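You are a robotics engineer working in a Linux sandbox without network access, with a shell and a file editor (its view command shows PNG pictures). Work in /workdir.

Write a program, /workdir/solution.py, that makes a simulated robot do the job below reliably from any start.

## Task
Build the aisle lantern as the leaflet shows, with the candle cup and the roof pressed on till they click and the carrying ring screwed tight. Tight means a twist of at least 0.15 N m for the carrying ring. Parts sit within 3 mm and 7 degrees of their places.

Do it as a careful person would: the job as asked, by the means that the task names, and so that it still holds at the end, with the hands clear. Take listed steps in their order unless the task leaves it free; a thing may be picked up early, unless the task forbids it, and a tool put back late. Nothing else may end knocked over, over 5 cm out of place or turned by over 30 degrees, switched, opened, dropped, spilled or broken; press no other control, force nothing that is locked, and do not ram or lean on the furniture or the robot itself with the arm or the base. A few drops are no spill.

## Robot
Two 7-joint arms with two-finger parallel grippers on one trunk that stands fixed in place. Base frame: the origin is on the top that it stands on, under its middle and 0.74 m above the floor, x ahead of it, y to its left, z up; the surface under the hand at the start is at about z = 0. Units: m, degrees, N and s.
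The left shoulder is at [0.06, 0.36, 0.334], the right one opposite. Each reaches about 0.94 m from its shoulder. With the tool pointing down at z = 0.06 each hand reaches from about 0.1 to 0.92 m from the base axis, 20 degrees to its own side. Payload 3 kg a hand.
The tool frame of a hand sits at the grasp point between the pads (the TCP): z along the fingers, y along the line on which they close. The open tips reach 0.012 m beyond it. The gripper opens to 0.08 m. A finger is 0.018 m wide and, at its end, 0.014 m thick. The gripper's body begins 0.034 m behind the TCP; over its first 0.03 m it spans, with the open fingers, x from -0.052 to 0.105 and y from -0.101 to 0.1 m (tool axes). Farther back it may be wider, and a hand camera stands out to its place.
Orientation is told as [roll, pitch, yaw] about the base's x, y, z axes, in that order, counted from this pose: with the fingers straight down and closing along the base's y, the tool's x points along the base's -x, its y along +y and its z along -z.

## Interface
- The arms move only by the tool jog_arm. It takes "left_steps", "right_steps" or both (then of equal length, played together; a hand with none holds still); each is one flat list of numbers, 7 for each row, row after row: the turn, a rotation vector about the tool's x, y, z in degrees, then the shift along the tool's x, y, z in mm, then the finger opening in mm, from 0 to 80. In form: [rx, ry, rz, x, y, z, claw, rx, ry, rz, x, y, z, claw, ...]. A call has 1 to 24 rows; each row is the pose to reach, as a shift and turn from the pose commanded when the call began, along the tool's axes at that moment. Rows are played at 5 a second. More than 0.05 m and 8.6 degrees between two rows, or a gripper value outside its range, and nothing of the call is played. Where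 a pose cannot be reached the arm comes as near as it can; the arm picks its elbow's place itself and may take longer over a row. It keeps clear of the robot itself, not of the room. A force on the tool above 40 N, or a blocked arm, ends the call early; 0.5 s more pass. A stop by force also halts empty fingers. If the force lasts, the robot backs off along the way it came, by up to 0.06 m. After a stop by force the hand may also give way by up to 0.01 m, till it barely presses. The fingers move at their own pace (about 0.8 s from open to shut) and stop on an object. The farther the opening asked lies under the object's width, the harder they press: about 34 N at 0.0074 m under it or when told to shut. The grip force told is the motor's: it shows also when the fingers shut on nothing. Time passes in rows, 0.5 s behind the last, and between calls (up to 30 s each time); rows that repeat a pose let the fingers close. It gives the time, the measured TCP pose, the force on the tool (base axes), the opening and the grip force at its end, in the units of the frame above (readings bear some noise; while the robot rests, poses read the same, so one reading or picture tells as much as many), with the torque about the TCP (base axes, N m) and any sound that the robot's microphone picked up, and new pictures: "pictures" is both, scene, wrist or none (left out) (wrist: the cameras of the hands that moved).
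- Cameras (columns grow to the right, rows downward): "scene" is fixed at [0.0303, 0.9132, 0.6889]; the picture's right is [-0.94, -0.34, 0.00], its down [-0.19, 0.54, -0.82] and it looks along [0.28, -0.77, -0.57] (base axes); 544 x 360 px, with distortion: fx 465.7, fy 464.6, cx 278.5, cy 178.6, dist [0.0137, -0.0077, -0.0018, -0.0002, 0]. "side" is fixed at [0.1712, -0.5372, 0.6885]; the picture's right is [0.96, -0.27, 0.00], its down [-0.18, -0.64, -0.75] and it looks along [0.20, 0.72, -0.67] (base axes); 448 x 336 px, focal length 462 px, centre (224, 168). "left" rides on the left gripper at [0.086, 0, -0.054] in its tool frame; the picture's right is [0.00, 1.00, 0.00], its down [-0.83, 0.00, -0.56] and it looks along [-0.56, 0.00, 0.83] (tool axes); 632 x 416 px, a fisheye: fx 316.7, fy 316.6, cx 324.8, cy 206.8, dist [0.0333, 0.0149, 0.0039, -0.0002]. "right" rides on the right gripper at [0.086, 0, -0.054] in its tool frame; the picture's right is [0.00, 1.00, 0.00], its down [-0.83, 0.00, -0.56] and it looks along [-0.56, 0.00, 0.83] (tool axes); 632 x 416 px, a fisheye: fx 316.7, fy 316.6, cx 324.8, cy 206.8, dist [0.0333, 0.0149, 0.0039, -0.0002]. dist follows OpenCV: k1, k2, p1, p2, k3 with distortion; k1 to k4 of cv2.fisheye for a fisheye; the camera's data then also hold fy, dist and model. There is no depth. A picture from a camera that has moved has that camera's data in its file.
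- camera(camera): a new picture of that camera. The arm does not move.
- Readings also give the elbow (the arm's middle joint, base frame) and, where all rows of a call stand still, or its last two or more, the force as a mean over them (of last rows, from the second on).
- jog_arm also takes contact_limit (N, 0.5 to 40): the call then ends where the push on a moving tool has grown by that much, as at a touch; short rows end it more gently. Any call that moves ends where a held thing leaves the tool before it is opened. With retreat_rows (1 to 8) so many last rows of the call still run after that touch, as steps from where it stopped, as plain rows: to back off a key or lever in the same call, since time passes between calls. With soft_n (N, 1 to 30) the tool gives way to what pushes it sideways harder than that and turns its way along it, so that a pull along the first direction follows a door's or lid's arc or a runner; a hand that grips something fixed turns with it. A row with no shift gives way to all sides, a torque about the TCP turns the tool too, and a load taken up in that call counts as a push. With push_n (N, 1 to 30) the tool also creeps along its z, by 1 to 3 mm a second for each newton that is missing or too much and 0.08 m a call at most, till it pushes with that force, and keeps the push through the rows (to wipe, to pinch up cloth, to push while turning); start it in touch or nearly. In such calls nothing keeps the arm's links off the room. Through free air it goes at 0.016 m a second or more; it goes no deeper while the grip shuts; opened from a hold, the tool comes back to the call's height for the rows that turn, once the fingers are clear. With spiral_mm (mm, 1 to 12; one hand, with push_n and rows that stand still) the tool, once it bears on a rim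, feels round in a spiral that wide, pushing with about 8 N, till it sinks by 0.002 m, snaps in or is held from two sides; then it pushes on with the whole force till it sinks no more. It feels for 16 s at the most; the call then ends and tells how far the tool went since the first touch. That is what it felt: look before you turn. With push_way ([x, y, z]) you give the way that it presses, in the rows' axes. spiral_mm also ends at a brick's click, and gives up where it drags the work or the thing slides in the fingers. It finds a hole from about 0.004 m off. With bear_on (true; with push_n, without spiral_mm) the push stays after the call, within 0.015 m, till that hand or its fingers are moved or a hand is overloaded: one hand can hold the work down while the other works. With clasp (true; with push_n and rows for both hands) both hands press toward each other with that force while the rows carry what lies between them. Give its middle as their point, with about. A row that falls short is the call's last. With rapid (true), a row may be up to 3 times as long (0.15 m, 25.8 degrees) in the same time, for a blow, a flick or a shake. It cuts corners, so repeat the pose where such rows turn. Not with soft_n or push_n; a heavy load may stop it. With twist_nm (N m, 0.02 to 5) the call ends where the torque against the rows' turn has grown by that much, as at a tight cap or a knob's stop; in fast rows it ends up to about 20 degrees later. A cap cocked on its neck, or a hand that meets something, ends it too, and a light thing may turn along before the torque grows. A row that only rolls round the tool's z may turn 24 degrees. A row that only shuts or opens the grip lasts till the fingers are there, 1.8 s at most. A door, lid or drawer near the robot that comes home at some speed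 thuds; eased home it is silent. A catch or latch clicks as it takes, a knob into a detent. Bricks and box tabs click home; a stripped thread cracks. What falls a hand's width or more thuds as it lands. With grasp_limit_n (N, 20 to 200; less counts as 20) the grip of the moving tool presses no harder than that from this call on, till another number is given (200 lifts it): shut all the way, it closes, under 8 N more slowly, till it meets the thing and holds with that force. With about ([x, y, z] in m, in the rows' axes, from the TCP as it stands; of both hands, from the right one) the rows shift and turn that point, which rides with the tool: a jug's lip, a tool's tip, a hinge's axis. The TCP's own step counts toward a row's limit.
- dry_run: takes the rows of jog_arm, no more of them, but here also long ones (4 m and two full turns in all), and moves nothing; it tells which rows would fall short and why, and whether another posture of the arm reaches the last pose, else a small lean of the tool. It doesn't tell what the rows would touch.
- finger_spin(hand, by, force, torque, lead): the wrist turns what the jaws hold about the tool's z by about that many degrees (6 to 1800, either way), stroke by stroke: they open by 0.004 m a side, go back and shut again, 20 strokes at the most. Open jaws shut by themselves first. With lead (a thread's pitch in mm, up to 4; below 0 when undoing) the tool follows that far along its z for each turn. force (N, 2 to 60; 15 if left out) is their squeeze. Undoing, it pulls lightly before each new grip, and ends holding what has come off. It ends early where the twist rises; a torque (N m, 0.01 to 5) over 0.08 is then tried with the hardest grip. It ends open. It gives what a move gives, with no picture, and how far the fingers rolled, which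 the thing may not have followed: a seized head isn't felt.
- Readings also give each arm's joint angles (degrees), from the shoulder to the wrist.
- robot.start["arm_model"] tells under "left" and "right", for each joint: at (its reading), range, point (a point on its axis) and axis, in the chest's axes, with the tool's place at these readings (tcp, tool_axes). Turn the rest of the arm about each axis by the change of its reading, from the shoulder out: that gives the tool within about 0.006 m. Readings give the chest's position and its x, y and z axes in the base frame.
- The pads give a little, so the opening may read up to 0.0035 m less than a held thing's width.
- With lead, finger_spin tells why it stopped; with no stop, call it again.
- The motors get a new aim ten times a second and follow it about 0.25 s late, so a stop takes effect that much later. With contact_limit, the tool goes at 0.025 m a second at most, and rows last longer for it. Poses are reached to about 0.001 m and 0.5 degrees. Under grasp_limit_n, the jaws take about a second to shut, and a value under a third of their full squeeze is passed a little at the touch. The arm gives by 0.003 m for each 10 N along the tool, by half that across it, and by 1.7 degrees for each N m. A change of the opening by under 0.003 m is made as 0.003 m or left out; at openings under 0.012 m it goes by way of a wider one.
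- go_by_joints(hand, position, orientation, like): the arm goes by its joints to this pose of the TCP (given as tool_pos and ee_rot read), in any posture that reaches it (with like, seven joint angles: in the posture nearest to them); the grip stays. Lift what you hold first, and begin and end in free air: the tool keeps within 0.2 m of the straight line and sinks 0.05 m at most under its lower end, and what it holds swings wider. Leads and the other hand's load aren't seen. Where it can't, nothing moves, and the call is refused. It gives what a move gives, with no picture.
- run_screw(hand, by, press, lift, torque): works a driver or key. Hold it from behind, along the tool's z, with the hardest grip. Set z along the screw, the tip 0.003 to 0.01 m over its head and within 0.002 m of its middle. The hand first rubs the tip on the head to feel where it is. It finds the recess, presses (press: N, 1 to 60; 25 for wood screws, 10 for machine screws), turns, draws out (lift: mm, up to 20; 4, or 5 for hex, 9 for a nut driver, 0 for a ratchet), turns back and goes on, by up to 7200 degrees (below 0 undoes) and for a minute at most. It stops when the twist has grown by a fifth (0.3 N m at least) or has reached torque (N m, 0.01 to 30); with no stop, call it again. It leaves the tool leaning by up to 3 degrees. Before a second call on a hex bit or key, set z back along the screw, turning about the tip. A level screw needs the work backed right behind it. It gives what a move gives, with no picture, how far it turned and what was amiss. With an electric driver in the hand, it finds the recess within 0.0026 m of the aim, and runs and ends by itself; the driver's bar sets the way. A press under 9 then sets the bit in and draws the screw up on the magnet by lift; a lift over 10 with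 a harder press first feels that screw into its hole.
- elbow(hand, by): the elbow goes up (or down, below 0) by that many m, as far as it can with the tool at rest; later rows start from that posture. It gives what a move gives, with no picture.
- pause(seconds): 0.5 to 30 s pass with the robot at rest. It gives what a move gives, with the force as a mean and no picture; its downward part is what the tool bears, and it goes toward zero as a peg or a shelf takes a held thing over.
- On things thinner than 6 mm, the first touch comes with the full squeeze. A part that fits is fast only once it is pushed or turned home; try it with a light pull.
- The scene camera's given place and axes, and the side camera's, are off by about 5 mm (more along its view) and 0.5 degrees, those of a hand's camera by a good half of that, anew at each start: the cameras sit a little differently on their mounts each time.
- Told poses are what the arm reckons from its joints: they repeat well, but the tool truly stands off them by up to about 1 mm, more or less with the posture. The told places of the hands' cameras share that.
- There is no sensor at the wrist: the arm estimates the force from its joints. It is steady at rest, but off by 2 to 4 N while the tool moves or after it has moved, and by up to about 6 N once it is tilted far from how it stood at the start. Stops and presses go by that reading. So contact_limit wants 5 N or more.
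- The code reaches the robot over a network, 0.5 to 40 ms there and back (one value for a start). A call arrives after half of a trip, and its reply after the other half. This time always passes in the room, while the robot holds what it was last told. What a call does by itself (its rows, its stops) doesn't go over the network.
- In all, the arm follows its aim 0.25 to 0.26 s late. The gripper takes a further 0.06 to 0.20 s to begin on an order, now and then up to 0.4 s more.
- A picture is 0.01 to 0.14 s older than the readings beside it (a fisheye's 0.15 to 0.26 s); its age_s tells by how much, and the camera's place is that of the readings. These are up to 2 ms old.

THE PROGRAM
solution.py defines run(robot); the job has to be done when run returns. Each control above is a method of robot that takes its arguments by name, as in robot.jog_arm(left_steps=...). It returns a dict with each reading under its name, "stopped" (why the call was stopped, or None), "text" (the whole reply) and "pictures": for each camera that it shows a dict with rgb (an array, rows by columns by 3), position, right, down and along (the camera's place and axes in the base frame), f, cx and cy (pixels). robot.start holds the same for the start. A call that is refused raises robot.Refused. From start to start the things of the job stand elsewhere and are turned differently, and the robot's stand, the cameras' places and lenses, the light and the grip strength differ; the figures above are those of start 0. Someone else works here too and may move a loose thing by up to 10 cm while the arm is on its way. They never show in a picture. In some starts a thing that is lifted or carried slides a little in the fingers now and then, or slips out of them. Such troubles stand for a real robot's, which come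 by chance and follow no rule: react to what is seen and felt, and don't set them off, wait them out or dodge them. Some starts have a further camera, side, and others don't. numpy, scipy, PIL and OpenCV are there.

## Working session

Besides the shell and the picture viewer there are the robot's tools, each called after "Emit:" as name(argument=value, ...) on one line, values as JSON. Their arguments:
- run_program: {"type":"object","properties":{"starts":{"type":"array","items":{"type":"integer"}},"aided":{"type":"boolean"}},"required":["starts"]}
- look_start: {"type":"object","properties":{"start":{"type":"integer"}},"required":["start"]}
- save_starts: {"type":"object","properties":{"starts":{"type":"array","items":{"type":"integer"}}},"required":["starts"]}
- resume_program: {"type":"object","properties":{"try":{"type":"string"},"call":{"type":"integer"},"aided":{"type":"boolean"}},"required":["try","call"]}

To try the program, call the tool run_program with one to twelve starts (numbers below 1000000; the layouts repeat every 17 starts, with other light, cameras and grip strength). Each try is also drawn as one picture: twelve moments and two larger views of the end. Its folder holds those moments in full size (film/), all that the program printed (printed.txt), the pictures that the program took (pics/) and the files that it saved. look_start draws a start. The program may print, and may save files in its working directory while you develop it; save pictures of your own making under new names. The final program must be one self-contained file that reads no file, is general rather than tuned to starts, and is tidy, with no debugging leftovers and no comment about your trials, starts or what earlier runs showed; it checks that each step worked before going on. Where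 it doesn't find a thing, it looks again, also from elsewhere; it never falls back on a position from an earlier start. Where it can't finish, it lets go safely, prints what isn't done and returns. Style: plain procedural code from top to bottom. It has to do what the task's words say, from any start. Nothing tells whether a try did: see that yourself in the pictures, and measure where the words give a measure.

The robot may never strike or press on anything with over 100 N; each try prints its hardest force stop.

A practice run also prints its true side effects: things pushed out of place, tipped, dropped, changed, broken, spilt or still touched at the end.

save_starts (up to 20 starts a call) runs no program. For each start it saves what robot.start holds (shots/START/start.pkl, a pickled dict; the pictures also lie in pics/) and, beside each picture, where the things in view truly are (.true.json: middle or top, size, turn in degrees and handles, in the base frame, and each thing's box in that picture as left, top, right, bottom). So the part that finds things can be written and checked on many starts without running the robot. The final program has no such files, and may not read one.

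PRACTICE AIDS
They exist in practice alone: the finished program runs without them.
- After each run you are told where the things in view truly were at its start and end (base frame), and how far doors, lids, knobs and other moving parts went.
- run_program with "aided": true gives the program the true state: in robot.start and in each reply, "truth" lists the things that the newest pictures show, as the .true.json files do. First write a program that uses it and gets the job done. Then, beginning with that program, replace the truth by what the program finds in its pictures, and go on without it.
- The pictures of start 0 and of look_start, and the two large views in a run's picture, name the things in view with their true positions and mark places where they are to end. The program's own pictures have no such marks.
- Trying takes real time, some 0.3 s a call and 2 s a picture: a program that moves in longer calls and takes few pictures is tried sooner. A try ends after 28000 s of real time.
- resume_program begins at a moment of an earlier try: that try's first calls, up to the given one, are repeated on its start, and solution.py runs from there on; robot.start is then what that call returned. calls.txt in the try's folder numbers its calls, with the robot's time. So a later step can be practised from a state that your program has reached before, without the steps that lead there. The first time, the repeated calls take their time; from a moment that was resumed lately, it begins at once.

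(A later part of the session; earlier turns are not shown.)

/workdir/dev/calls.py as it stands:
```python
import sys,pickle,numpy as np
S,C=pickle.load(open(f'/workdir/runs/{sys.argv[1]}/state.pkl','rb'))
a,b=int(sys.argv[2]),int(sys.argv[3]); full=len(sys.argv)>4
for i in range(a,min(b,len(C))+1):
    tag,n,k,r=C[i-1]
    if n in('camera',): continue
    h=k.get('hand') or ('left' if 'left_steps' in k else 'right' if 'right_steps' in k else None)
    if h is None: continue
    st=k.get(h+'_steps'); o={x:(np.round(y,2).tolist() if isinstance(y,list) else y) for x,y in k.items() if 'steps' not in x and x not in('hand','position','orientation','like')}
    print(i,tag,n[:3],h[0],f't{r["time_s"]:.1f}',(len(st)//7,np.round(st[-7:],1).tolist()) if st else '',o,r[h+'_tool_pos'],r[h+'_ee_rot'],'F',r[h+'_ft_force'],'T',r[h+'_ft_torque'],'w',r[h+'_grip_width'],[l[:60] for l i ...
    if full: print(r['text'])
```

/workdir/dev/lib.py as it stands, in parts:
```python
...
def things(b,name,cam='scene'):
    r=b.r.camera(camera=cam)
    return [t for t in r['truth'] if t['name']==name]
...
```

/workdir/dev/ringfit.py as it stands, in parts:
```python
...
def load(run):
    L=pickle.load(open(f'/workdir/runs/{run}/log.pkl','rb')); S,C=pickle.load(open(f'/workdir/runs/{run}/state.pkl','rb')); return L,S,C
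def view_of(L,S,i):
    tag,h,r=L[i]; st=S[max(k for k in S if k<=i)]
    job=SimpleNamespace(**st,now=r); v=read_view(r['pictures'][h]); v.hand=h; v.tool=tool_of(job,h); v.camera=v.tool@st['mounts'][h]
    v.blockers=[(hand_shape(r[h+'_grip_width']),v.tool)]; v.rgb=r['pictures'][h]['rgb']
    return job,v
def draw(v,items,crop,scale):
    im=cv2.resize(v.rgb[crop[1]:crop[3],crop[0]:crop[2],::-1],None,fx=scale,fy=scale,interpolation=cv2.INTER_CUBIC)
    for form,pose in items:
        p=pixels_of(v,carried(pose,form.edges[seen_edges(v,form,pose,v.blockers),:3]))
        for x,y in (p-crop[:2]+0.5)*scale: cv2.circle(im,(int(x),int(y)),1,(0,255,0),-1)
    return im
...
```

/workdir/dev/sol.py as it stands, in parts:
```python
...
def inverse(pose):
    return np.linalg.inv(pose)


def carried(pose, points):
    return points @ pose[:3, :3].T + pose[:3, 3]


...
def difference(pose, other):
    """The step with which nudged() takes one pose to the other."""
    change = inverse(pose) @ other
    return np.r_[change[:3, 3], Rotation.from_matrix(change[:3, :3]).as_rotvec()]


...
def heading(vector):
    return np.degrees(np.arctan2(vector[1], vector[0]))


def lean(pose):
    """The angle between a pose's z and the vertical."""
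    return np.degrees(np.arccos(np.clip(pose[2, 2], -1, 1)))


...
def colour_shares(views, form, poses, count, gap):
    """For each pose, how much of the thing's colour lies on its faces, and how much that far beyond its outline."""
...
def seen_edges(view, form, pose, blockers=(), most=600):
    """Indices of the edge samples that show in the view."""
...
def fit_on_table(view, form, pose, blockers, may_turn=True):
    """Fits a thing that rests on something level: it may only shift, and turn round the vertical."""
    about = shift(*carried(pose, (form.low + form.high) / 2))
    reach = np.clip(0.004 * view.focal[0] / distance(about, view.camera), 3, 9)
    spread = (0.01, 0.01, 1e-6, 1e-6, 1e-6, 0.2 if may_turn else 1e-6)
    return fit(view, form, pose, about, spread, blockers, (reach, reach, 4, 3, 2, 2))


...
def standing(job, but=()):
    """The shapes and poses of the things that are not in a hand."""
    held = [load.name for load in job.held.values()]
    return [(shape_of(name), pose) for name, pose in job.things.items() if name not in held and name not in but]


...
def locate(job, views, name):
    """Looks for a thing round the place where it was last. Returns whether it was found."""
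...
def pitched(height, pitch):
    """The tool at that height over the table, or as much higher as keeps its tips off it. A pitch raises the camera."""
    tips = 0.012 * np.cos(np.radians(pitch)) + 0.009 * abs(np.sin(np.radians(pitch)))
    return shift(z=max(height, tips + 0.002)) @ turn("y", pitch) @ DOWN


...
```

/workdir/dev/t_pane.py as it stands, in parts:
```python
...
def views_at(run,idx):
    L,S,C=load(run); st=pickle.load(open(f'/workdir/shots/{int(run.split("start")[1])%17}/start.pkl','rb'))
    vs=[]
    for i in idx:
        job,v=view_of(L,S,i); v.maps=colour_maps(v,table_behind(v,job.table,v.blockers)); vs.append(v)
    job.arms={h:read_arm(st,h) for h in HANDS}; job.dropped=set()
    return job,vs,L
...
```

```bash
cd /workdir/runs; for s in 0 1 2 3 13 10 7 12; do echo == $s; sed -n '/on purpose/,$p' 031_start$s/trace.txt | grep -v '^    \|^  File\|look . frame\|look . block\| lower \|posture off' | uniq -c | cut -c7-150 | head -42; done
```

```text
== 0
1 pane 1: the pane 1 was dropped on purpose
1 FOUND t 132 lean 106 ends in block [ -89.   -1.   35. -207.   -0.    2.] err [-0.  0. -0. -0. -0. -0.]
1 take pane 2 right cost 0.8 lean 0 -> True 0.0028 t 152.7
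1 take pane 3 right cost 0.8 lean 0 -> True 0.0028 t 190.1
1 take pane 4 right cost 0.1 lean 0 -> True 0.0028 t 229.4
1   #32 look l pane 1 moved 0.4 err(6.8,59.1,78.0;0)
1   #33 look l pane 1 moved 0.2 err(6.9,59.2,78.0;0)
1   #34 look l pane 1 moved 1.0 err(6.7,61.3,60.7;-0)
1 DRAGGED t 291 lean 90 ends in block [  -9.    0.   33. -132.    0.   33.] err [ 0.  0. -1. -1.  0. -1.]
1   #35 look l pane 1 moved 0.6 err(6.8,60.8,60.7;-0)
1   #36 look l pane 1 moved 0.5 err(7.1,60.5,60.7;-1)
1 scooped [1.6, 0.8, -0.6]
1 take pane 1 left cost 0.5 lean 45 -> True 0.0025 t 315.7
1  in hand err [ -1.9 -98.  -99.2  44.9   0.5   0. ]
1 pane 4: the pane 1 was dropped on purpose
1 FOUND t 354 lean 106 ends in block [ -90.   -0.   36. -208.    3.    2.] err [-1.  0.  1. -1.  0.  1.]
1   #41 look l pane 1 moved 0.8 err(7.9,59.1,79.0;0)
1   #42 look l pane 1 moved 0.5 err(8.2,59.5,79.0;-0)
1   #43 look l pane 1 moved 3.0 err(5.9,61.1,60.7;-0)
1 DRAGGED t 396 lean 90 ends in block [ -11.    0.   33. -134.   -0.   33.] err [-1. -0. -1. -1. -0. -1.]
1   #44 look l pane 1 moved 0.4 err(6.0,61.4,60.7;-0)
1   #45 look l pane 1 moved 0.7 err(6.3,60.9,60.7;-0)
1 scooped [1.1, 0.0, -3.8]
1 take pane 1 left cost 0.5 lean 45 -> True 0.0025 t 421.2
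9 pane 4: no place to put the pane 1 down
1 GAVE UP pane 4
1 END calls 444 pics 91 sim 801.9 real 1287 cpu 72
== 1
1 pane 2: the pane 2 was dropped on purpose
1 FOUND t 163 lean 90 ends in block [ -31.   -0.   33. -154.   -0.   33.] err [ 0. -1. -1. -0. -1. -1.]
1 take pane 3 right cost 0.8 lean 0 -> True 0.0027 t 184.9
1 take pane 4 right cost 0.5 lean 0 -> True 0.0027 t 223.7
1   #29 look l pane 2 moved 1.4 err(-5.4,59.9,60.7;-0)
1   #30 look l pane 2 moved 1.4 err(-5.1,58.5,60.7;-0)
1   #31 look l pane 2 moved 2.1 err(-4.8,60.2,60.7;-0)
1 DRAGGED t 280 lean 90 ends in block [ -10.    0.   33. -133.    2.   33.] err [-1. -1. -1. -1. -1. -1.]
1   #32 look r pane 2 moved 1.6 err(-3.4,60.7,60.7;-0)
1   #33 look r pane 2 moved 1.3 err(-3.2,61.9,60.7;-0)
1 scooped [-0.6, 0.1, -2.4]
1 take pane 2 right cost 0.8 lean 45 -> True 0.0025 t 311.4
1  in hand err [ -0.8 -98.2 -98.2  44.9   0.2   0.1]
1 pane 4: the pane 2 was dropped on purpose
1 FOUND t 345 lean 106 ends in block [ -90.   -1.   35. -208.   -1.    2.] err [ 1. -0.  1.  1. -0.  1.]
1   #38 look l pane 2 moved 1.9 err(-5.7,58.4,79.0;0)
1   #39 look l pane 2 moved 1.6 err(-5.0,59.5,79.0;-1)
1   #40 look l pane 2 moved 3.1 err(-4.2,60.7,60.7;-1)
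1 DRAGGED t 388 lean 90 ends in block [ -10.   -1.   33. -133.    1.   33.] err [ 0. -1. -1. -1. -1. -1.]
1   #41 look r pane 2 moved 1.5 err(-2.8,61.3,60.7;-1)
1   #42 look r pane 2 moved 1.2 err(-2.2,62.3,60.7;-1)
1 scooped [-0.9, 0.4, -0.7]
1 take pane 2 right cost 0.8 lean 45 -> True 0.0025 t 418.9
3 pane 4: the pane 2 does not go in
1   #88 look r roof moved 1.5 err(0.8,0.1,0.0;-0)
1   #89 look r roof moved 1.4 err(1.1,1.0,0.0;-0)
1 take roof right cost 0.7 lean 0 -> True 0.0359 t 846.0
1   [478 t867 roof] ['heard: snap']
1  pushed 28 True [-7.0, -8.8, 26.8]
1 slide [-0.06328505  0.02991659]
1   #93 look r roof moved 0.4 err(1.3,0.7,0.0;-0)
1   #94 look r roof moved 0.5 err(1.0,0.8,0.0;-1)
1 take frame right cost 0.0 lean 0 -> True 0.007 t 884.0
1   #95 look r roof moved 100.2 err(0.4,-0.2,0.0;-0)
1 slid frame
1 slid to [ 0.016 -0.055 -0.    -0.     0.    -0.535] False True
1 END calls 497 pics 96 sim 893.9 real 1464 cpu 89
== 2
1 pane 3: the pane 3 was dropped on purpose
1 FOUND t 187 lean 90 ends in block [  10.   -0.   33. -113.    2.   33.] err [-1. -2. -1. -0. -2. -1.]
1 take pane 4 right cost 0.5 lean 0 -> True 0.0026 t 208.2
1   #29 look r pane 3 moved 0.9 err(-10.7,59.2,60.7;0)
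1   #30 look r pane 3 moved 4.5 err(-11.7,63.6,60.7;0)
1   #31 look r pane 3 moved 0.3 err(-11.4,63.5,60.7;0)
1   #32 look r pane 3 moved 0.7 err(-11.8,60.4,60.7;0)
1 DRAGGED t 262 lean 90 ends in block [  -8.    0.   33. -131.   -1.   33.] err [-0.  0. -1.  0.  0. -1.]
1   #33 look r pane 3 moved 0.8 err(-12.4,59.8,60.7;0)
1   #34 look r pane 3 moved 125.9 err(-26.2,-5.6,29.0;-89)
1 take pane 3 right cost 0.8 lean 45 -> False 0.0757 t 279.9
0 pane 4: the hands cannot get at the pane 3
1 GAVE UP pane 4
1 END calls 174 pics 35 sim 304.7 real 498 cpu 55
== 3
1 pane 4: the pane 4 was dropped on purpose
1 FOUND t 295 lean 106 ends in block [ 89.  -0.  36. 207.  -0.   2.] err [ -59. -102.    1.   59.  103.    1.]
1   #35 look r pane 4 moved 0.8 err(-30.0,-51.2,79.0;0)
1   #36 look r pane 4 moved 0.4 err(-30.2,-51.4,79.0;0)
1   #37 look r pane 4 moved 35.0 err(23.5,-50.9,60.7;-0)
1 DRAGGED t 333 lean 90 ends in block [ 35. -24.  33.  91.  85.  33.] err [  57. -103.   -1.  -77.  104.   -1.]
1   #38 look r pane 4 moved 197.3 err(-33.5,44.6,77.0;6)
1 DRAGGED t 338 lean 113 ends in block [ 90.  72.  50.  49. -33.   1.] err [  0.  -7.  16.   4.   8. -33.]
1   #39 look r pane 4 moved 12.4 err(-34.4,54.2,60.7;-0)
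1 DRAGGED t 344 lean 90 ends in block [ 97.  78.  33.  41. -31.  33.] err [-1.  3. -1. -1.  2. -1.]
1   #40 look r pane 4 moved 0.2 err(-34.3,54.3,60.7;-0)
1   #41 look r pane 4 moved 0.9 err(-34.9,55.0,60.7;-0)
1   #42 look r pane 4 moved 129.0 err(-28.8,-62.6,29.0;-90)
1 DRAGGED t 372 lean 90 ends in block [-48. -15.   2.  74. -28.   2.] err [ 21. -99. -32.  -7.  74. -32.]
9 pane 4: the hands cannot get at the pane 4
1 GAVE UP pane 4
1 END calls 223 pics 43 sim 398.6 real 614 cpu 67
== 13
1 pane 2: the pane 2 was dropped on purpose
1 FOUND t 170 lean 90 ends in block [ -29.   -1.   33. -152.   -0.   33.] err [ 0.  0. -1. -1. -0. -1.]
1 take pane 3 right cost 0.8 lean 0 -> True 0.0026 t 191.0
1 take pane 4 right cost 0.2 lean 0 -> True 0.0026 t 230.5
1   [132 t232 pane 4] ['stopped in row 4 (right hand): the held thing left the tool; the commanded pose is now the']
1 pane 3: the pane 4 slipped out of the fingers
1 FOUND t 252 lean 0 ends in block [ 72.   0.   8.  72.   0. 131.] err [-37.  95. -26. -81. 210.  97.]
1 take pane 4 right cost 0.2 lean 0 -> True 0.0026 t 269.4
1   #38 look r pane 2 moved 2.3 err(-22.0,59.7,60.7;-1)
1   #39 look r pane 2 moved 1.0 err(-22.3,60.7,60.7;-1)
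1   #40 look r pane 2 moved 1.7 err(-25.7,64.9,60.7;0)
1 DRAGGED t 320 lean 90 ends in block [  -7.   -1.   33. -130.   -2.   33.] err [-4.  8. -1. -3.  8. -1.]
1   #41 look r pane 2 moved 1.6 err(-25.3,63.4,60.7;0)
1   #42 look r pane 2 moved 134.0 err(-22.5,-12.8,29.0;-90)
1 take pane 2 right cost 0.7 lean 45 -> False 0.0756 t 338.5
0 pane 4: the hands cannot get at the pane 2
1 GAVE UP pane 4
1 END calls 212 pics 43 sim 363.5 real 579 cpu 58
== 10
1 pane 3: the pane 3 was dropped on purpose
1 FOUND t 209 lean 90 ends in block [  12.    0.   33. -111.    1.   33.] err [ 0.  0. -1. -0.  2. -1.]
1 take pane 4 right cost 0.5 lean 0 -> True 0.0027 t 232.8
0 pane 4: the hands cannot get at the pane 3
1 GAVE UP pane 4
1 END calls 164 pics 32 sim 297.6 real 506 cpu 65
== 7
1 pane 4: the pane 4 was dropped on purpose
1 FOUND t 223 lean 90 ends in block [ 69.  -9.  33. 192.  -8.  33.] err [   8. -119.    1.  -10.  121.  -35.]
1   #29 look r pane 4 moved 137.1 err(-57.7,-11.6,13.0;-87)
1 DRAGGED t 237 lean 90 ends in block [121.  49.   2. 129. -74.   2.] err [-54. -70. -31.  60.  63. -66.]
9 pane 4: the hands cannot get at the pane 4
1 GAVE UP pane 4
1 END calls 151 pics 30 sim 265.6 real 452 cpu 52
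== 12
1 pane 1: the pane 1 was dropped on purpose
1 FOUND t 121 lean 106 ends in block [ -91.    0.   36. -209.   -0.    2.] err [-0. -1. -0.  1. -1. -0.]
1 take pane 2 left cost 0.9 lean 0 -> True 0.0027 t 149.1
1 take pane 3 left cost 0.9 lean 0 -> True 0.0027 t 189.0
1 take pane 4 right cost 0.6 lean 0 -> True 0.0027 t 235.1
1   #29 look l pane 1 moved 1.6 err(1.8,59.5,78.0;0)
1   #30 look l pane 1 moved 0.8 err(2.0,58.9,78.0;0)
1   #31 look l pane 1 moved 10.5 err(1.6,62.1,60.7;-0)
1 DRAGGED t 295 lean 90 ends in block [ -18.    1.   33. -141.    1.   33.] err [ 0.  1. -1. -0.  1. -1.]
1   #32 look l pane 1 moved 0.6 err(1.9,61.8,60.7;-0)
1   #33 look l pane 1 moved 127.5 err(27.7,-2.0,29.0;90)
1 take pane 1 left cost 0.9 lean 45 -> False 0.0759 t 316.2
0 pane 4: the hands cannot get at the pane 1
1 GAVE UP pane 4
1 END calls 188 pics 34 sim 347.8 real 535 cpu 61
```

```bash
cd /workdir/dev; cat > t_flat3.py <<'E'
from t_flat import *
def dbg(run,i,name):
    job,views,L=views_at(run,[i]); last=job.things[name]; v=views[0]; ends=np.array([(0,0,0),(0,0,0.123)])
    def sc(g):
        P,m=fit_on_table(v,SHAPES['pane'],g,v.blockers+standing(job,[name])); s=colour_shares(views,GLASS,P[None],300,0.005).ravel()
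        print('  ',round(lean(P)),round(P[2,3],3),np.round((carried(P,ends)-carried(last,ends))[:,:2]*1000).ravel(),'match',round(m,2),'shares',s.round(2),len(seen_edges(v,SHAPES['pane'],P,v.blockers+standing(job,[name])))); return P
    print(run,i); P=sc(last); T=job.things[name]
    locate(job,views,name); Q=sc(job.things[name])
    return np.hstack([draw(v,[(SHAPES['pane'],p)],np.array([0,0,632,416]),0.8) for p in (P,Q)])
ims=[dbg(*a) for a in (('031_start2',34,'pane 3'),('031_start3',38,'pane 4'),('031_start3',42,'pane 4'),('031_start12',33,'pane 1'))]
cv2.imwrite('../view/s.png',np.vstack(ims))
E
OMP_NUM_THREADS=1 python3 t_flat3.py 2>&1 | sed 's/np.float64//g'
```

```text
031_start2 34
   90 0.033 [0. 0. 0. 0.] match 0.53 shares [0.33 0.33] 432
   90 0.001 [-14. -65.  83.  80.] match 0.63 shares [0.84 0.27] 251
031_start3 38
   90 0.033 [-1.  1. -0.  1.] match 0.34 shares [0.93 0.46] 426
   113 0.05 [-57.  95.  81. -96.] match 0.44 shares [0.88 0.27] 257
031_start3 42
   90 0.033 [ 4.  7.  0. -0.] match 0.15 shares [0.7 0.6] 318
   90 0.002 [ 22. -68. -13.  93.] match 0.63 shares [0.9  0.36] 116
031_start12 33
   90 0.033 [-0. -1.  0. -1.] match 0.49 shares [0.33 0.33] 432
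   90 0.002 [ 26. -64. -95.  61.] match 0.6 shares [0.82 0.26] 265
```

View /workdir/view/s.png

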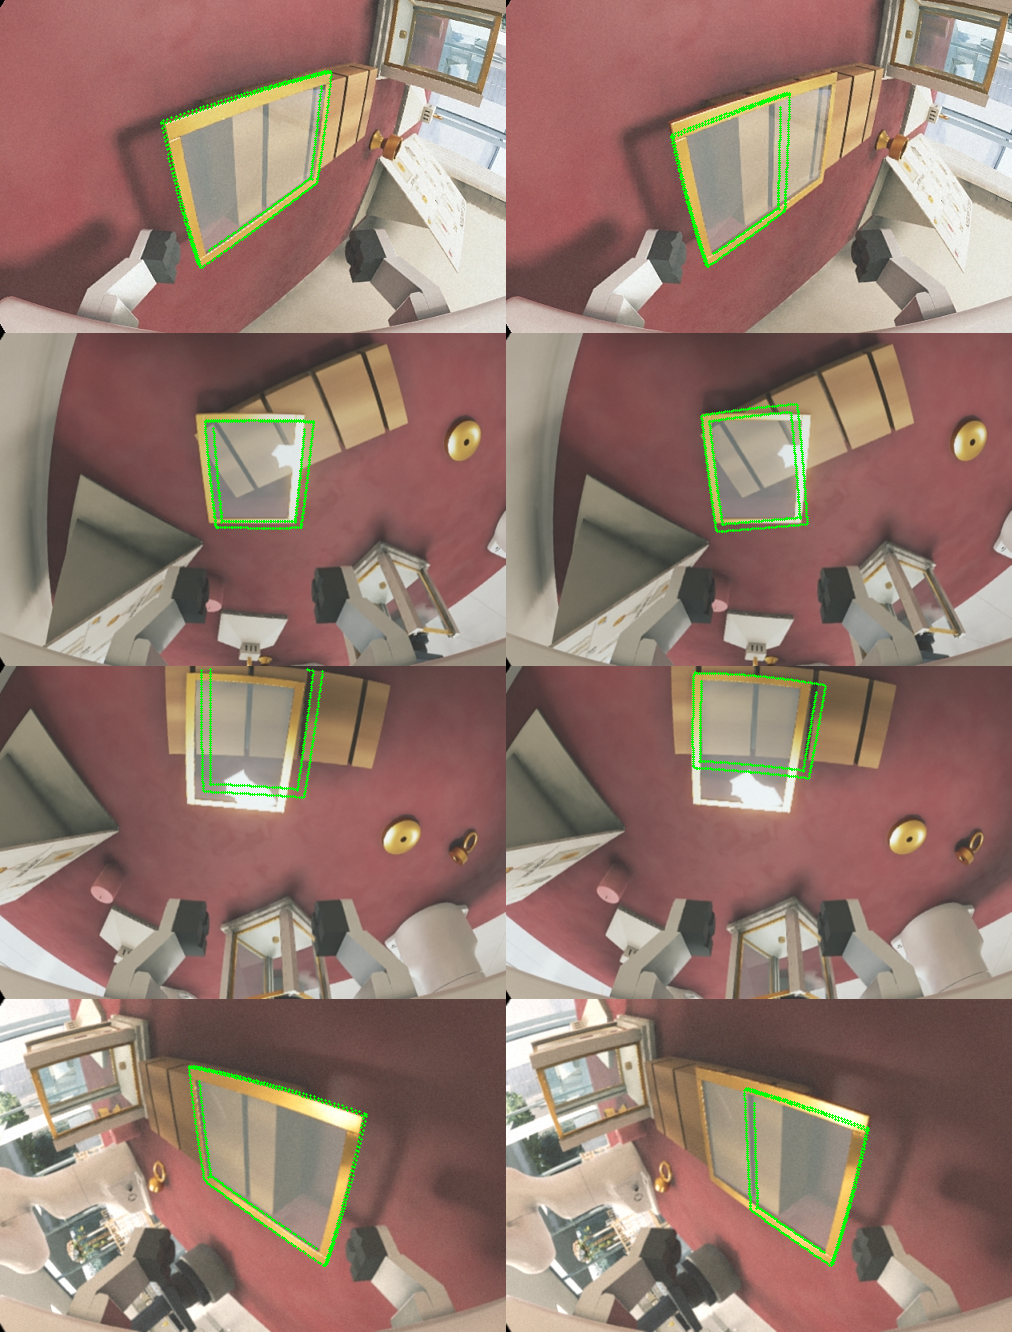

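```bash
cd /workdir/dev; cat > t_hand.py <<'E'
from ringfit import *
def go(run,rng):
    L,S,C=load(run)
    for i in rng:
        job,v=view_of(L,S,i)
        if v.hand not in job.held: continue
        P=v.tool@job.held[v.hand].in_tool; best=None
        for t in L[i][2].get('truth') or []:
            if t['name']=='lantern pane':
                d=np.array(t['centre'])-carried(P,np.array([0,0,0.0615]))
                if np.linalg.norm(d)<0.03: best=(np.round(d@P[:3,:3]*1000,1),t['yaw'],t['tilt'],round(heading(P[:3,0]),1),round(lean(P),1))
        print(i,L[i][0],best,np.round(difference(pitched(0.119,0),inverse(job.held[v.hand].in_tool))*[1e3,1e3,1e3,57,57,57],1))
go('031_start0',range(46,52)); go('031_start1',range(43,85,3))
E
python3 t_hand.py | sed 's/np.float64//g;s/array//'; python3 calls.py 031_start3 175 192 | cut -c1-190;  python3 calls.py 031_start1 487 497 | cut -c1-190
```

```text
46 put pane 1 (([-0.6,  0.3, -4. ]), -7.0, 45, (-5.9), (44.6)) [   2.9   -0.3   -1.8    1.3   -0.6 -179. ]
47 put pane 1 (([-0.5,  0.1, -4.2]), -6.0, 1, (-6.2), (0.6)) [ 2.900e+00 -1.000e-01 -1.800e+00  1.300e+00  1.000e-01 -1.788e+02]
48 put pane 1 (([-0.9,  0.1, -4.5]), -7.0, 1, (-6.9), (0.3)) [   2.9   -0.4   -1.8    1.3    0.  -179.1]
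49 put pane 1 (([-1.2, -0.4, -4.6]), -7.0, 1, (-6.3), (0.2)) [ 3.000e+00 -3.000e-01 -1.900e+00  1.400e+00  1.000e-01 -1.789e+02]
50 put pane 1 (([-1.5,  0. , -4.2]), -7.0, 1, (-6.2), (0.2)) [ 3.100e+00 -2.000e-01 -2.000e+00  1.500e+00  1.000e-01 -1.788e+02]
51 put pane 1 (([-1.6, -0.3, -4.5]), -7.0, 1, (-6.7), (0.2)) [ 3.100e+00 -1.000e-01 -2.000e+00  1.500e+00  0.000e+00 -1.787e+02]
43 ins pane 2 (([ 1.8,  0.6, -5.7]), 95.0, 0, (94.9), (1.0)) [-1.8 -0.3 -1.5 -0.1  1.   0.1]
46 ins pane 2 (([ 1.1,  0.9, -5.4]), 95.0, 1, (95.2), (0.1)) [-1.7 -0.1 -1.6 -0.2  1.5 -0. ]
49 ins pane 2 (([ 1.3,  0.1, -5.2]), 96.0, 1, (95.3), (0.4)) [-1.4 -0.2 -1.7 -0.   2.2 -0.4]
52 ins pane 2 (([ 0.7,  1.1, -5.2]), 96.0, 1, (95.8), (0.0)) [-1.4 -0.1 -1.9 -0.2  2.8 -0.1]
55 ins pane 2 (([ 1.3,  0.5, -5.2]), 96.0, 1, (95.7), (0.5)) [-1.3 -0.2 -2.   0.1  3.1 -0.2]
58 ins pane 2 (([ 0.6,  0.1, -5. ]), 96.0, 1, (95.5), (0.3)) [-1.  -0.2 -1.9  0.2  3.5 -0.3]
61 ins pane 2 (([ 0.8, -0.2, -4.4]), 97.0, 1, (96.2), (0.5)) [-1.3 -0.1 -2.2  0.3  3.8 -0.2]
64 ins pane 2 (([ 1.4,  1. , -4.6]), 97.0, 1, (96.8), (0.3)) [-1.2 -0.1 -2.2  0.1  3.9 -0.1]
67 ins pane 2 (([ 0.9,  0.5, -4.5]), 97.0, 1, (96.8), (0.3)) [-1.1 -0.1 -2.3  0.3  4.5 -0.2]
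70 ins pane 2 (([ 1.1,  0.4, -4.5]), 97.0, 1, (96.3), (0.4)) [-1.2 -0.1 -2.5  0.1  4.9 -0.3]
73 ins pane 2 (([ 0.4,  1.1, -4.4]), 97.0, 1, (96.7), (0.2)) [-1.4 -0.1 -2.7 -0.2  5.3 -0.1]
76 ins pane 2 (([ 1.1,  0.5, -4.1]), 97.0, 0, (96.4), (0.3)) [-1.1 -0.1 -2.7 -0.3  5.4 -0.2]
79 ins pane 2 (([ 0.2,  0.6, -3.7]), 97.0, 1, (96.6), (0.2)) [-1.  -0.1 -2.8 -0.4  6.  -0.2]
82 ins pane 2 (([-0.1,  1.2, -4.4]), 97.0, 1, (96.5), (0.2)) [-0.9 -0.1 -2.8 -0.4  6.2 -0.2]
176 drag jog r t315.5 (4, [-0.0, -0.0, -0.3, 0.5, 0.3, 110.0, 44.0]) {'contact_limit': 10} [0.5703, -0.1373, 0.0855] [0.1, 0.1, 60.5] F [1.0, -1.0, 0.9] T [0.15, -0.06, 0.11] w 0.044 [] 
179 drag jog r t319.8 (2, [0.0, 0.0, 0.3, 0.2, -0.0, 30.0, 44.0]) {'contact_limit': 8} [0.5706, -0.1376, 0.0563] [0.1, 0.1, 60.5] F [1.4, -0.7, 0.6] T [0.15, -0.01, 0.08] w 0.044 [] 
180 drag jog r t324.4 (20, [0.0, 0.0, 0.0, 0.0, 0.0, 0.0, 44.0]) {'push_n': 5} [0.5711, -0.1371, 0.046] [-0.1, -0.1, 60.0] F [0.9, -0.9, 5.0] T [0.21, -0.17, 0.01] w 0.044 [] 
181 drag jog r t326.2 (7, [-0.0, -0.0, 0.0, 33.6, -0.1, -0.1, 44.0]) {'push_n': 5} [0.5548, -0.1663, 0.0469] [0.0, -0.1, 60.0] F [1.9, 2.3, 3.7] T [0.09, 0.01, -0.05] w 0.044 [] 
182 drag jog r t329.6 (14, [-0.1, 0.1, -90.2, 29.9, -16.9, 0.1, 44.0]) {'push_n': 5} [0.5537, -0.2007, 0.047] [0.0, 0.1, 150.7] F [1.3, 0.6, 3.9] T [0.17, 0.08, 0.23] w 0.0438 [] 
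183 drag jog r t331.9 (9, [-0.0, 0.0, -0.0, 0.3, 0.0, -153.0, 44.0]) {} [0.5532, -0.2014, 0.1981] [0.0, 0.0, 150.4] F [2.8, 0.0, -1.8] T [-0.11, 0.19, -0.03] w 0.044 [] 
186 drag jog r t335.8 (1, [0.0, 0.0, 0.0, 0.0, 0.0, 0.0, 44.0]) {} [0.5533, -0.2014, 0.198] [0.0, 0.0, 150.4] F [2.7, 0.0, -1.9] T [-0.11, 0.18, -0.03] w 0.044 [] 
187 drag go_ r t337.5  {} [0.5445, -0.1966, 0.1994] [0.1, 0.1, 122.7] F [2.1, -1.0, 0.4] T [0.08, 0.05, -0.06] w 0.044 [] 
190 drag jog r t341.4 (1, [0.0, 0.0, 0.0, 0.0, 0.0, 0.0, 44.0]) {} [0.5445, -0.1967, 0.1993] [0.2, 0.1, 122.9] F [2.1, -1.0, 0.4] T [0.09, 0.06, -0.06] w 0.044 [] 
191 drag go_ r t342.6  {} [0.5101, -0.1312, 0.2075] [0.2, 0.1, 128.8] F [2.0, -1.3, -0.2] T [0.16, 0.04, 0.06] w 0.044 [] 
489 take frame jog r t882.9 (2, [0.0, -0.0, 0.1, -0.1, 0.3, 20.0, 34.0]) {'contact_limit': 8} [0.3257, 0.0252, 0.2293] [-0.1, 0.2, 96.7] F [-1.5, -0.5, 1.4] T [-0.16, -0.11, 0.06] w 0.0339 [
490 take frame jog r t884.0 (1, [0.0, 0.0, 0.0, 0.0, 0.0, 0.0, 0.0]) {'grasp_limit_n': 200} [0.3258, 0.0253, 0.2293] [-0.1, 0.2, 96.7] F [-0.9, -0.5, 1.5] T [-0.17, -0.1, 0.07] w 0.007 [] 
491  jog r t885.0 (2, [0.0, -0.0, -0.0, -0.0, -0.0, -5.0, 0.0]) {} [0.3255, 0.0248, 0.2296] [0.0, 0.3, 96.7] F [0.6, 1.7, -9.4] T [-0.07, -0.11, 0.04] w 0.007 [] 
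492  jog r t888.5 (3, [-0.0, -0.3, 0.2, -36.8, 58.8, -4.6, 0.0]) {'contact_limit': 15} [0.2658, 0.0541, 0.243] [-0.7, -0.2, 95.9] F [4.3, -5.8, 9.4] T [-0.36, -0.47, 0.11] w 0.0077 [] 
493  jog r t889.5 (2, [-0.7, 0.2, 0.0, -0.8, -2.6, 14.0, 0.0]) {'contact_limit': 8} [0.2678, 0.0525, 0.2415] [-1.2, -0.2, 95.9] F [1.1, -3.8, -4.3] T [-0.25, -0.31, 0.13] w 0.0072 [] stopped
494  jog r t890.8 (1, [0.0, 0.0, 0.0, 0.0, 0.0, 0.0, 34.0]) {} [0.2674, 0.0524, 0.2414] [-1.4, -0.2, 95.9] F [-1.4, 0.1, -0.9] T [-0.17, -0.05, 0.11] w 0.0341 [] 
495  jog r t892.9 (8, [-0.0, -0.0, 0.0, -0.4, -2.7, -127.5, 34.0]) {} [0.2671, 0.054, 0.3704] [-0.8, -0.5, 95.9] F [-0.4, -0.3, -1.8] T [-0.09, -0.01, 0.21] w 0.0341 [] 
```

```bash
pkill -f glide.py; cd /workdir; ls; ls dev src; wc -l src/*.py; cat /tmp/k2/g0.txt /tmp/k2/g1.txt | tail -40
```

```text
dev
pics
runs
shots
solution.py
src
src_bak_0300
src_bak_0530
src_bak_2300
start0
view
dev:
__pycache__
build.py
bundle.pkl
bundle.py
calls.py
crops.py
dbg.py
dbg2.py
dbg3.py
e1.py
e2.py
e3.py
ed.py
feas.py
fing.py
geo.py
glide.py
harness.py
heard.py
kin.py
kin.sh
layouts.pkl
lib.py
probe_eval.py
ringcal.py
ringfit.py
ringtest.py
scores.py
search_test.py
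sheet.py
slips.py
sol.py
stub.py
survey_test.py
t70.py
t81.py
t89.py
t_balls.py
t_bold.py
t_flat.py
t_flat2.py
t_flat3.py
t_hand.py
t_lying.py
t_pane.py
t_pane2.py
t_why.py
t_wick.py
tables.pkl
tr.py
truth.py
vis.py
way.py
x_flat.py

src:
p1_basics.py
p2_shapes.py
p3_vision.py
p4_arms.py
p5_world.py
p6_plan.py
p7_hands.py
p8_job.py
    93 src/p1_basics.py
   171 src/p2_shapes.py
   299 src/p3_vision.py
   354 src/p4_arms.py
   278 src/p5_world.py
   287 src/p6_plan.py
   247 src/p7_hands.py
   362 src/p8_job.py
  2091 total
OK   (9, 'frame', 5) [0.455 0.153] cu:r1.8/-18 > cu:r0.5/-0 ca:r1.0/-0 pa:r0.9/-0 pa:l1.0/-0 pa:l0.2/-0 ro:l1.7/30 ro:l0.1/-0 ho:r0.4/-0 ri:l1.3/30 (22s)
11  fr:r-0.2/-0 cu:r0.6/-0 ca:r0.6/-0 pa:r0.9/-0 pa:r0.9/-0 pa:r0.9/-0 pa:r0.2/-0 ro:r0.1/-0 ho:r0.3/-0 ri:l3.1/-30 > ri:l0.1/-0 (45s)
OK   (11, 'hood', 0) [ 0.53  -0.219] ho:r0.4/-0 (1s)
OK   (11, 'hood', 2) [ 0.402 -0.236] ho:r0.6/-0 (2s)
OK   (11, 'hood', 3) [ 0.408 -0.268] ho:r0.5/-0 (1s)
OK   (11, 'hood', 4) [ 0.506 -0.336] ho:r0.2/-0 (1s)
OK   (11, 'hood', 5) [ 0.535 -0.307] ho:r0.2/-0 (1s)
OK   (11, 'ring', 3) [ 0.254 -0.057] ri:l3.1/-30 > ri:l0.1/-0 (30s)
OK   (11, 'ring', 4) [ 0.351 -0.125] ri:l1.6/-0 > ri:l0.0/-0 (11s)
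OK   (11, 'frame', 0) [0.296 0.07 ] cu:r1.0/-0 ca:l1.6/15 > ca:l0.8/-0 pa:l0.9/-0 pa:r1.0/-0 pa:r0.2/-0 ro:r0.1/-0 ho:r0.3/-0 ri:l1.8/-18 ri:l0.1/-0 (77s)
OK   (11, 'frame', 1) [0.248 0.083] cu:r1.7/-18 > cu:r0.6/-0 ca:r0.8/-0 pa:r0.9/-0 pa:r0.2/-0 ro:r0.1/-0 ho:r0.3/-0 ri:l1.6/15 ri:l0.0/-0 (39s)
OK   (11, 'frame', 2) [0.17  0.067] fr:r-0.0/-0 cu:r1.8/-18 > cu:r0.6/-0 ca:r0.6/-0 pa:r0.9/-0 pa:r0.3/-0 ro:r0.1/-0 ho:r0.3/-0 ri:l1.5/15 ri:l0.0/-0 (34s)
FAIL (11, 'frame', 3) [ 0.168 -0.046] fr:l-0.2/-0 cu:r2.4/-0 ca:l0.7/-0 pa:l0.9/-0 pa:l1.1/-0 ro:r1.5/-0 ho:l0.4/-0 | ring: the hands cannot get at the ring (279s)
FAIL (11, 'frame', 4) [ 0.21  -0.069] fr:l-0.1/-0 cu:r2.4/-0 ca:l0.7/-0 pa:l0.9/-0 pa:l1.0/-0 ro:r1.5/-0 ho:l0.4/-0 | ring: the hands cannot get at the ring (259s)
OK   (13, 'hood', 0) [0.388 0.275] ho:r0.2/-0 (1s)
OK   (13, 'hood', 1) [0.318 0.282] ho:r0.5/-0 (2s)
OK   (13, 'hood', 2) [0.284 0.236] ho:r1.4/-18 (6s)
OK   (13, 'hood', 4) [0.349 0.13 ] ho:r1.6/-18 (10s)
OK   (13, 'hood', 5) [0.417 0.194] ho:r0.7/-0 (3s)
OK   (13, 'ring', 1) [ 0.216 -0.023] ri:l1.5/30 (3s)
OK   (13, 'ring', 2) [ 0.182 -0.069] ri:l1.0/-0 (4s)
OK   (13, 'ring', 3) [ 0.205 -0.146] ri:l0.1/-0 (3s)
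OK   (13, 'ring', 4) [ 0.247 -0.175] ri:l0.3/-0 (3s)
OK   (13, 'frame', 1) [0.145 0.169] fr:r0.1/-0 cu:r0.5/-0 ca:l0.9/15 > ca:r0.7/-0 pa:r0.9/-0 pa:r0.9/15 ro:l1.9/42 ro:r0.1/-0 ho:r1.1/15 ri:l0.3/-0 (25s)
OK   (13, 'frame', 2) [0.125 0.157] fr:r0.1/-0 cu:r0.5/-0 ca:l0.9/15 > ca:r0.7/-0 pa:r0.9/-0 pa:r0.9/15 ro:l1.9/42 ro:r0.1/-0 ho:r1.0/15 ri:l0.3/-0 (24s)
15  cu:r0.7/-0 ca:r1.7/-18 > ca:r0.7/-0 pa:r0.9/-0 pa:r0.9/-0 pa:r0.9/-0 pa:r0.5/-0 ro:l1.6/30 > ro:r0.1/-0 ho:r0.6/-0 ri:r0.3/-0 (27s)
OK   (15, 'hood', 1) [ 0.393 -0.157] ho:r0.6/-0 (2s)
OK   (15, 'hood', 2) [ 0.325 -0.171] ho:r0.8/15 (2s)
OK   (15, 'hood', 3) [ 0.328 -0.269] ho:l0.9/15 (2s)
OK   (15, 'hood', 4) [ 0.405 -0.308] ho:r0.7/-0 (2s)
OK   (15, 'hood', 5) [ 0.445 -0.288] ho:r0.3/-0 (1s)
OK   (15, 'ring', 0) [ 0.512 -0.118] ri:r0.0/-0 (2s)
OK   (15, 'ring', 1) [ 0.453 -0.102] ri:r0.6/-0 (2s)
OK   (15, 'ring', 2) [ 0.385 -0.116] ri:l1.5/-0 > ri:l0.0/-0 (9s)
OK   (15, 'ring', 3) [ 0.388 -0.214] ri:l0.1/-0 (2s)
OK   (15, 'ring', 4) [ 0.465 -0.253] ri:r0.0/-0 (2s)
OK   (15, 'ring', 5) [ 0.505 -0.233] ri:r0.0/-0 (1s)
OK   (15, 'frame', 2) [0.173 0.141] fr:r-0.2/-0 cu:r0.7/-0 fr:r0.3/-0 ca:r1.3/-18 > ca:r0.8/-0 pa:r0.9/-0 pa:l1.0/-0 pa:l0.3/-0 ro:l1.6/42 ro:r0.1/-0 ho:l0.4/-0 ri:l0.3/-0 (28s)
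OK   (15, 'frame', 3) [0.187 0.041] fr:r0.1/-0 cu:r0.7/-0 ca:r1.3/-18 > ca:r0.7/-0 pa:r0.9/-0 pa:r0.2/-0 ro:l1.6/42 ro:r0.1/-0 ho:r0.6/-0 ri:r0.3/-0 (23s)
OK   (15, 'frame', 4) [0.215 0.032] fr:r-0.1/-0 cu:r0.7/-0 ca:r1.3/-18 > ca:r0.7/-0 pa:r0.9/-0 pa:r0.2/-0 ro:l1.6/42 ro:r0.1/-0 ho:l0.6/-0 ri:l0.3/-0 (22s)
```

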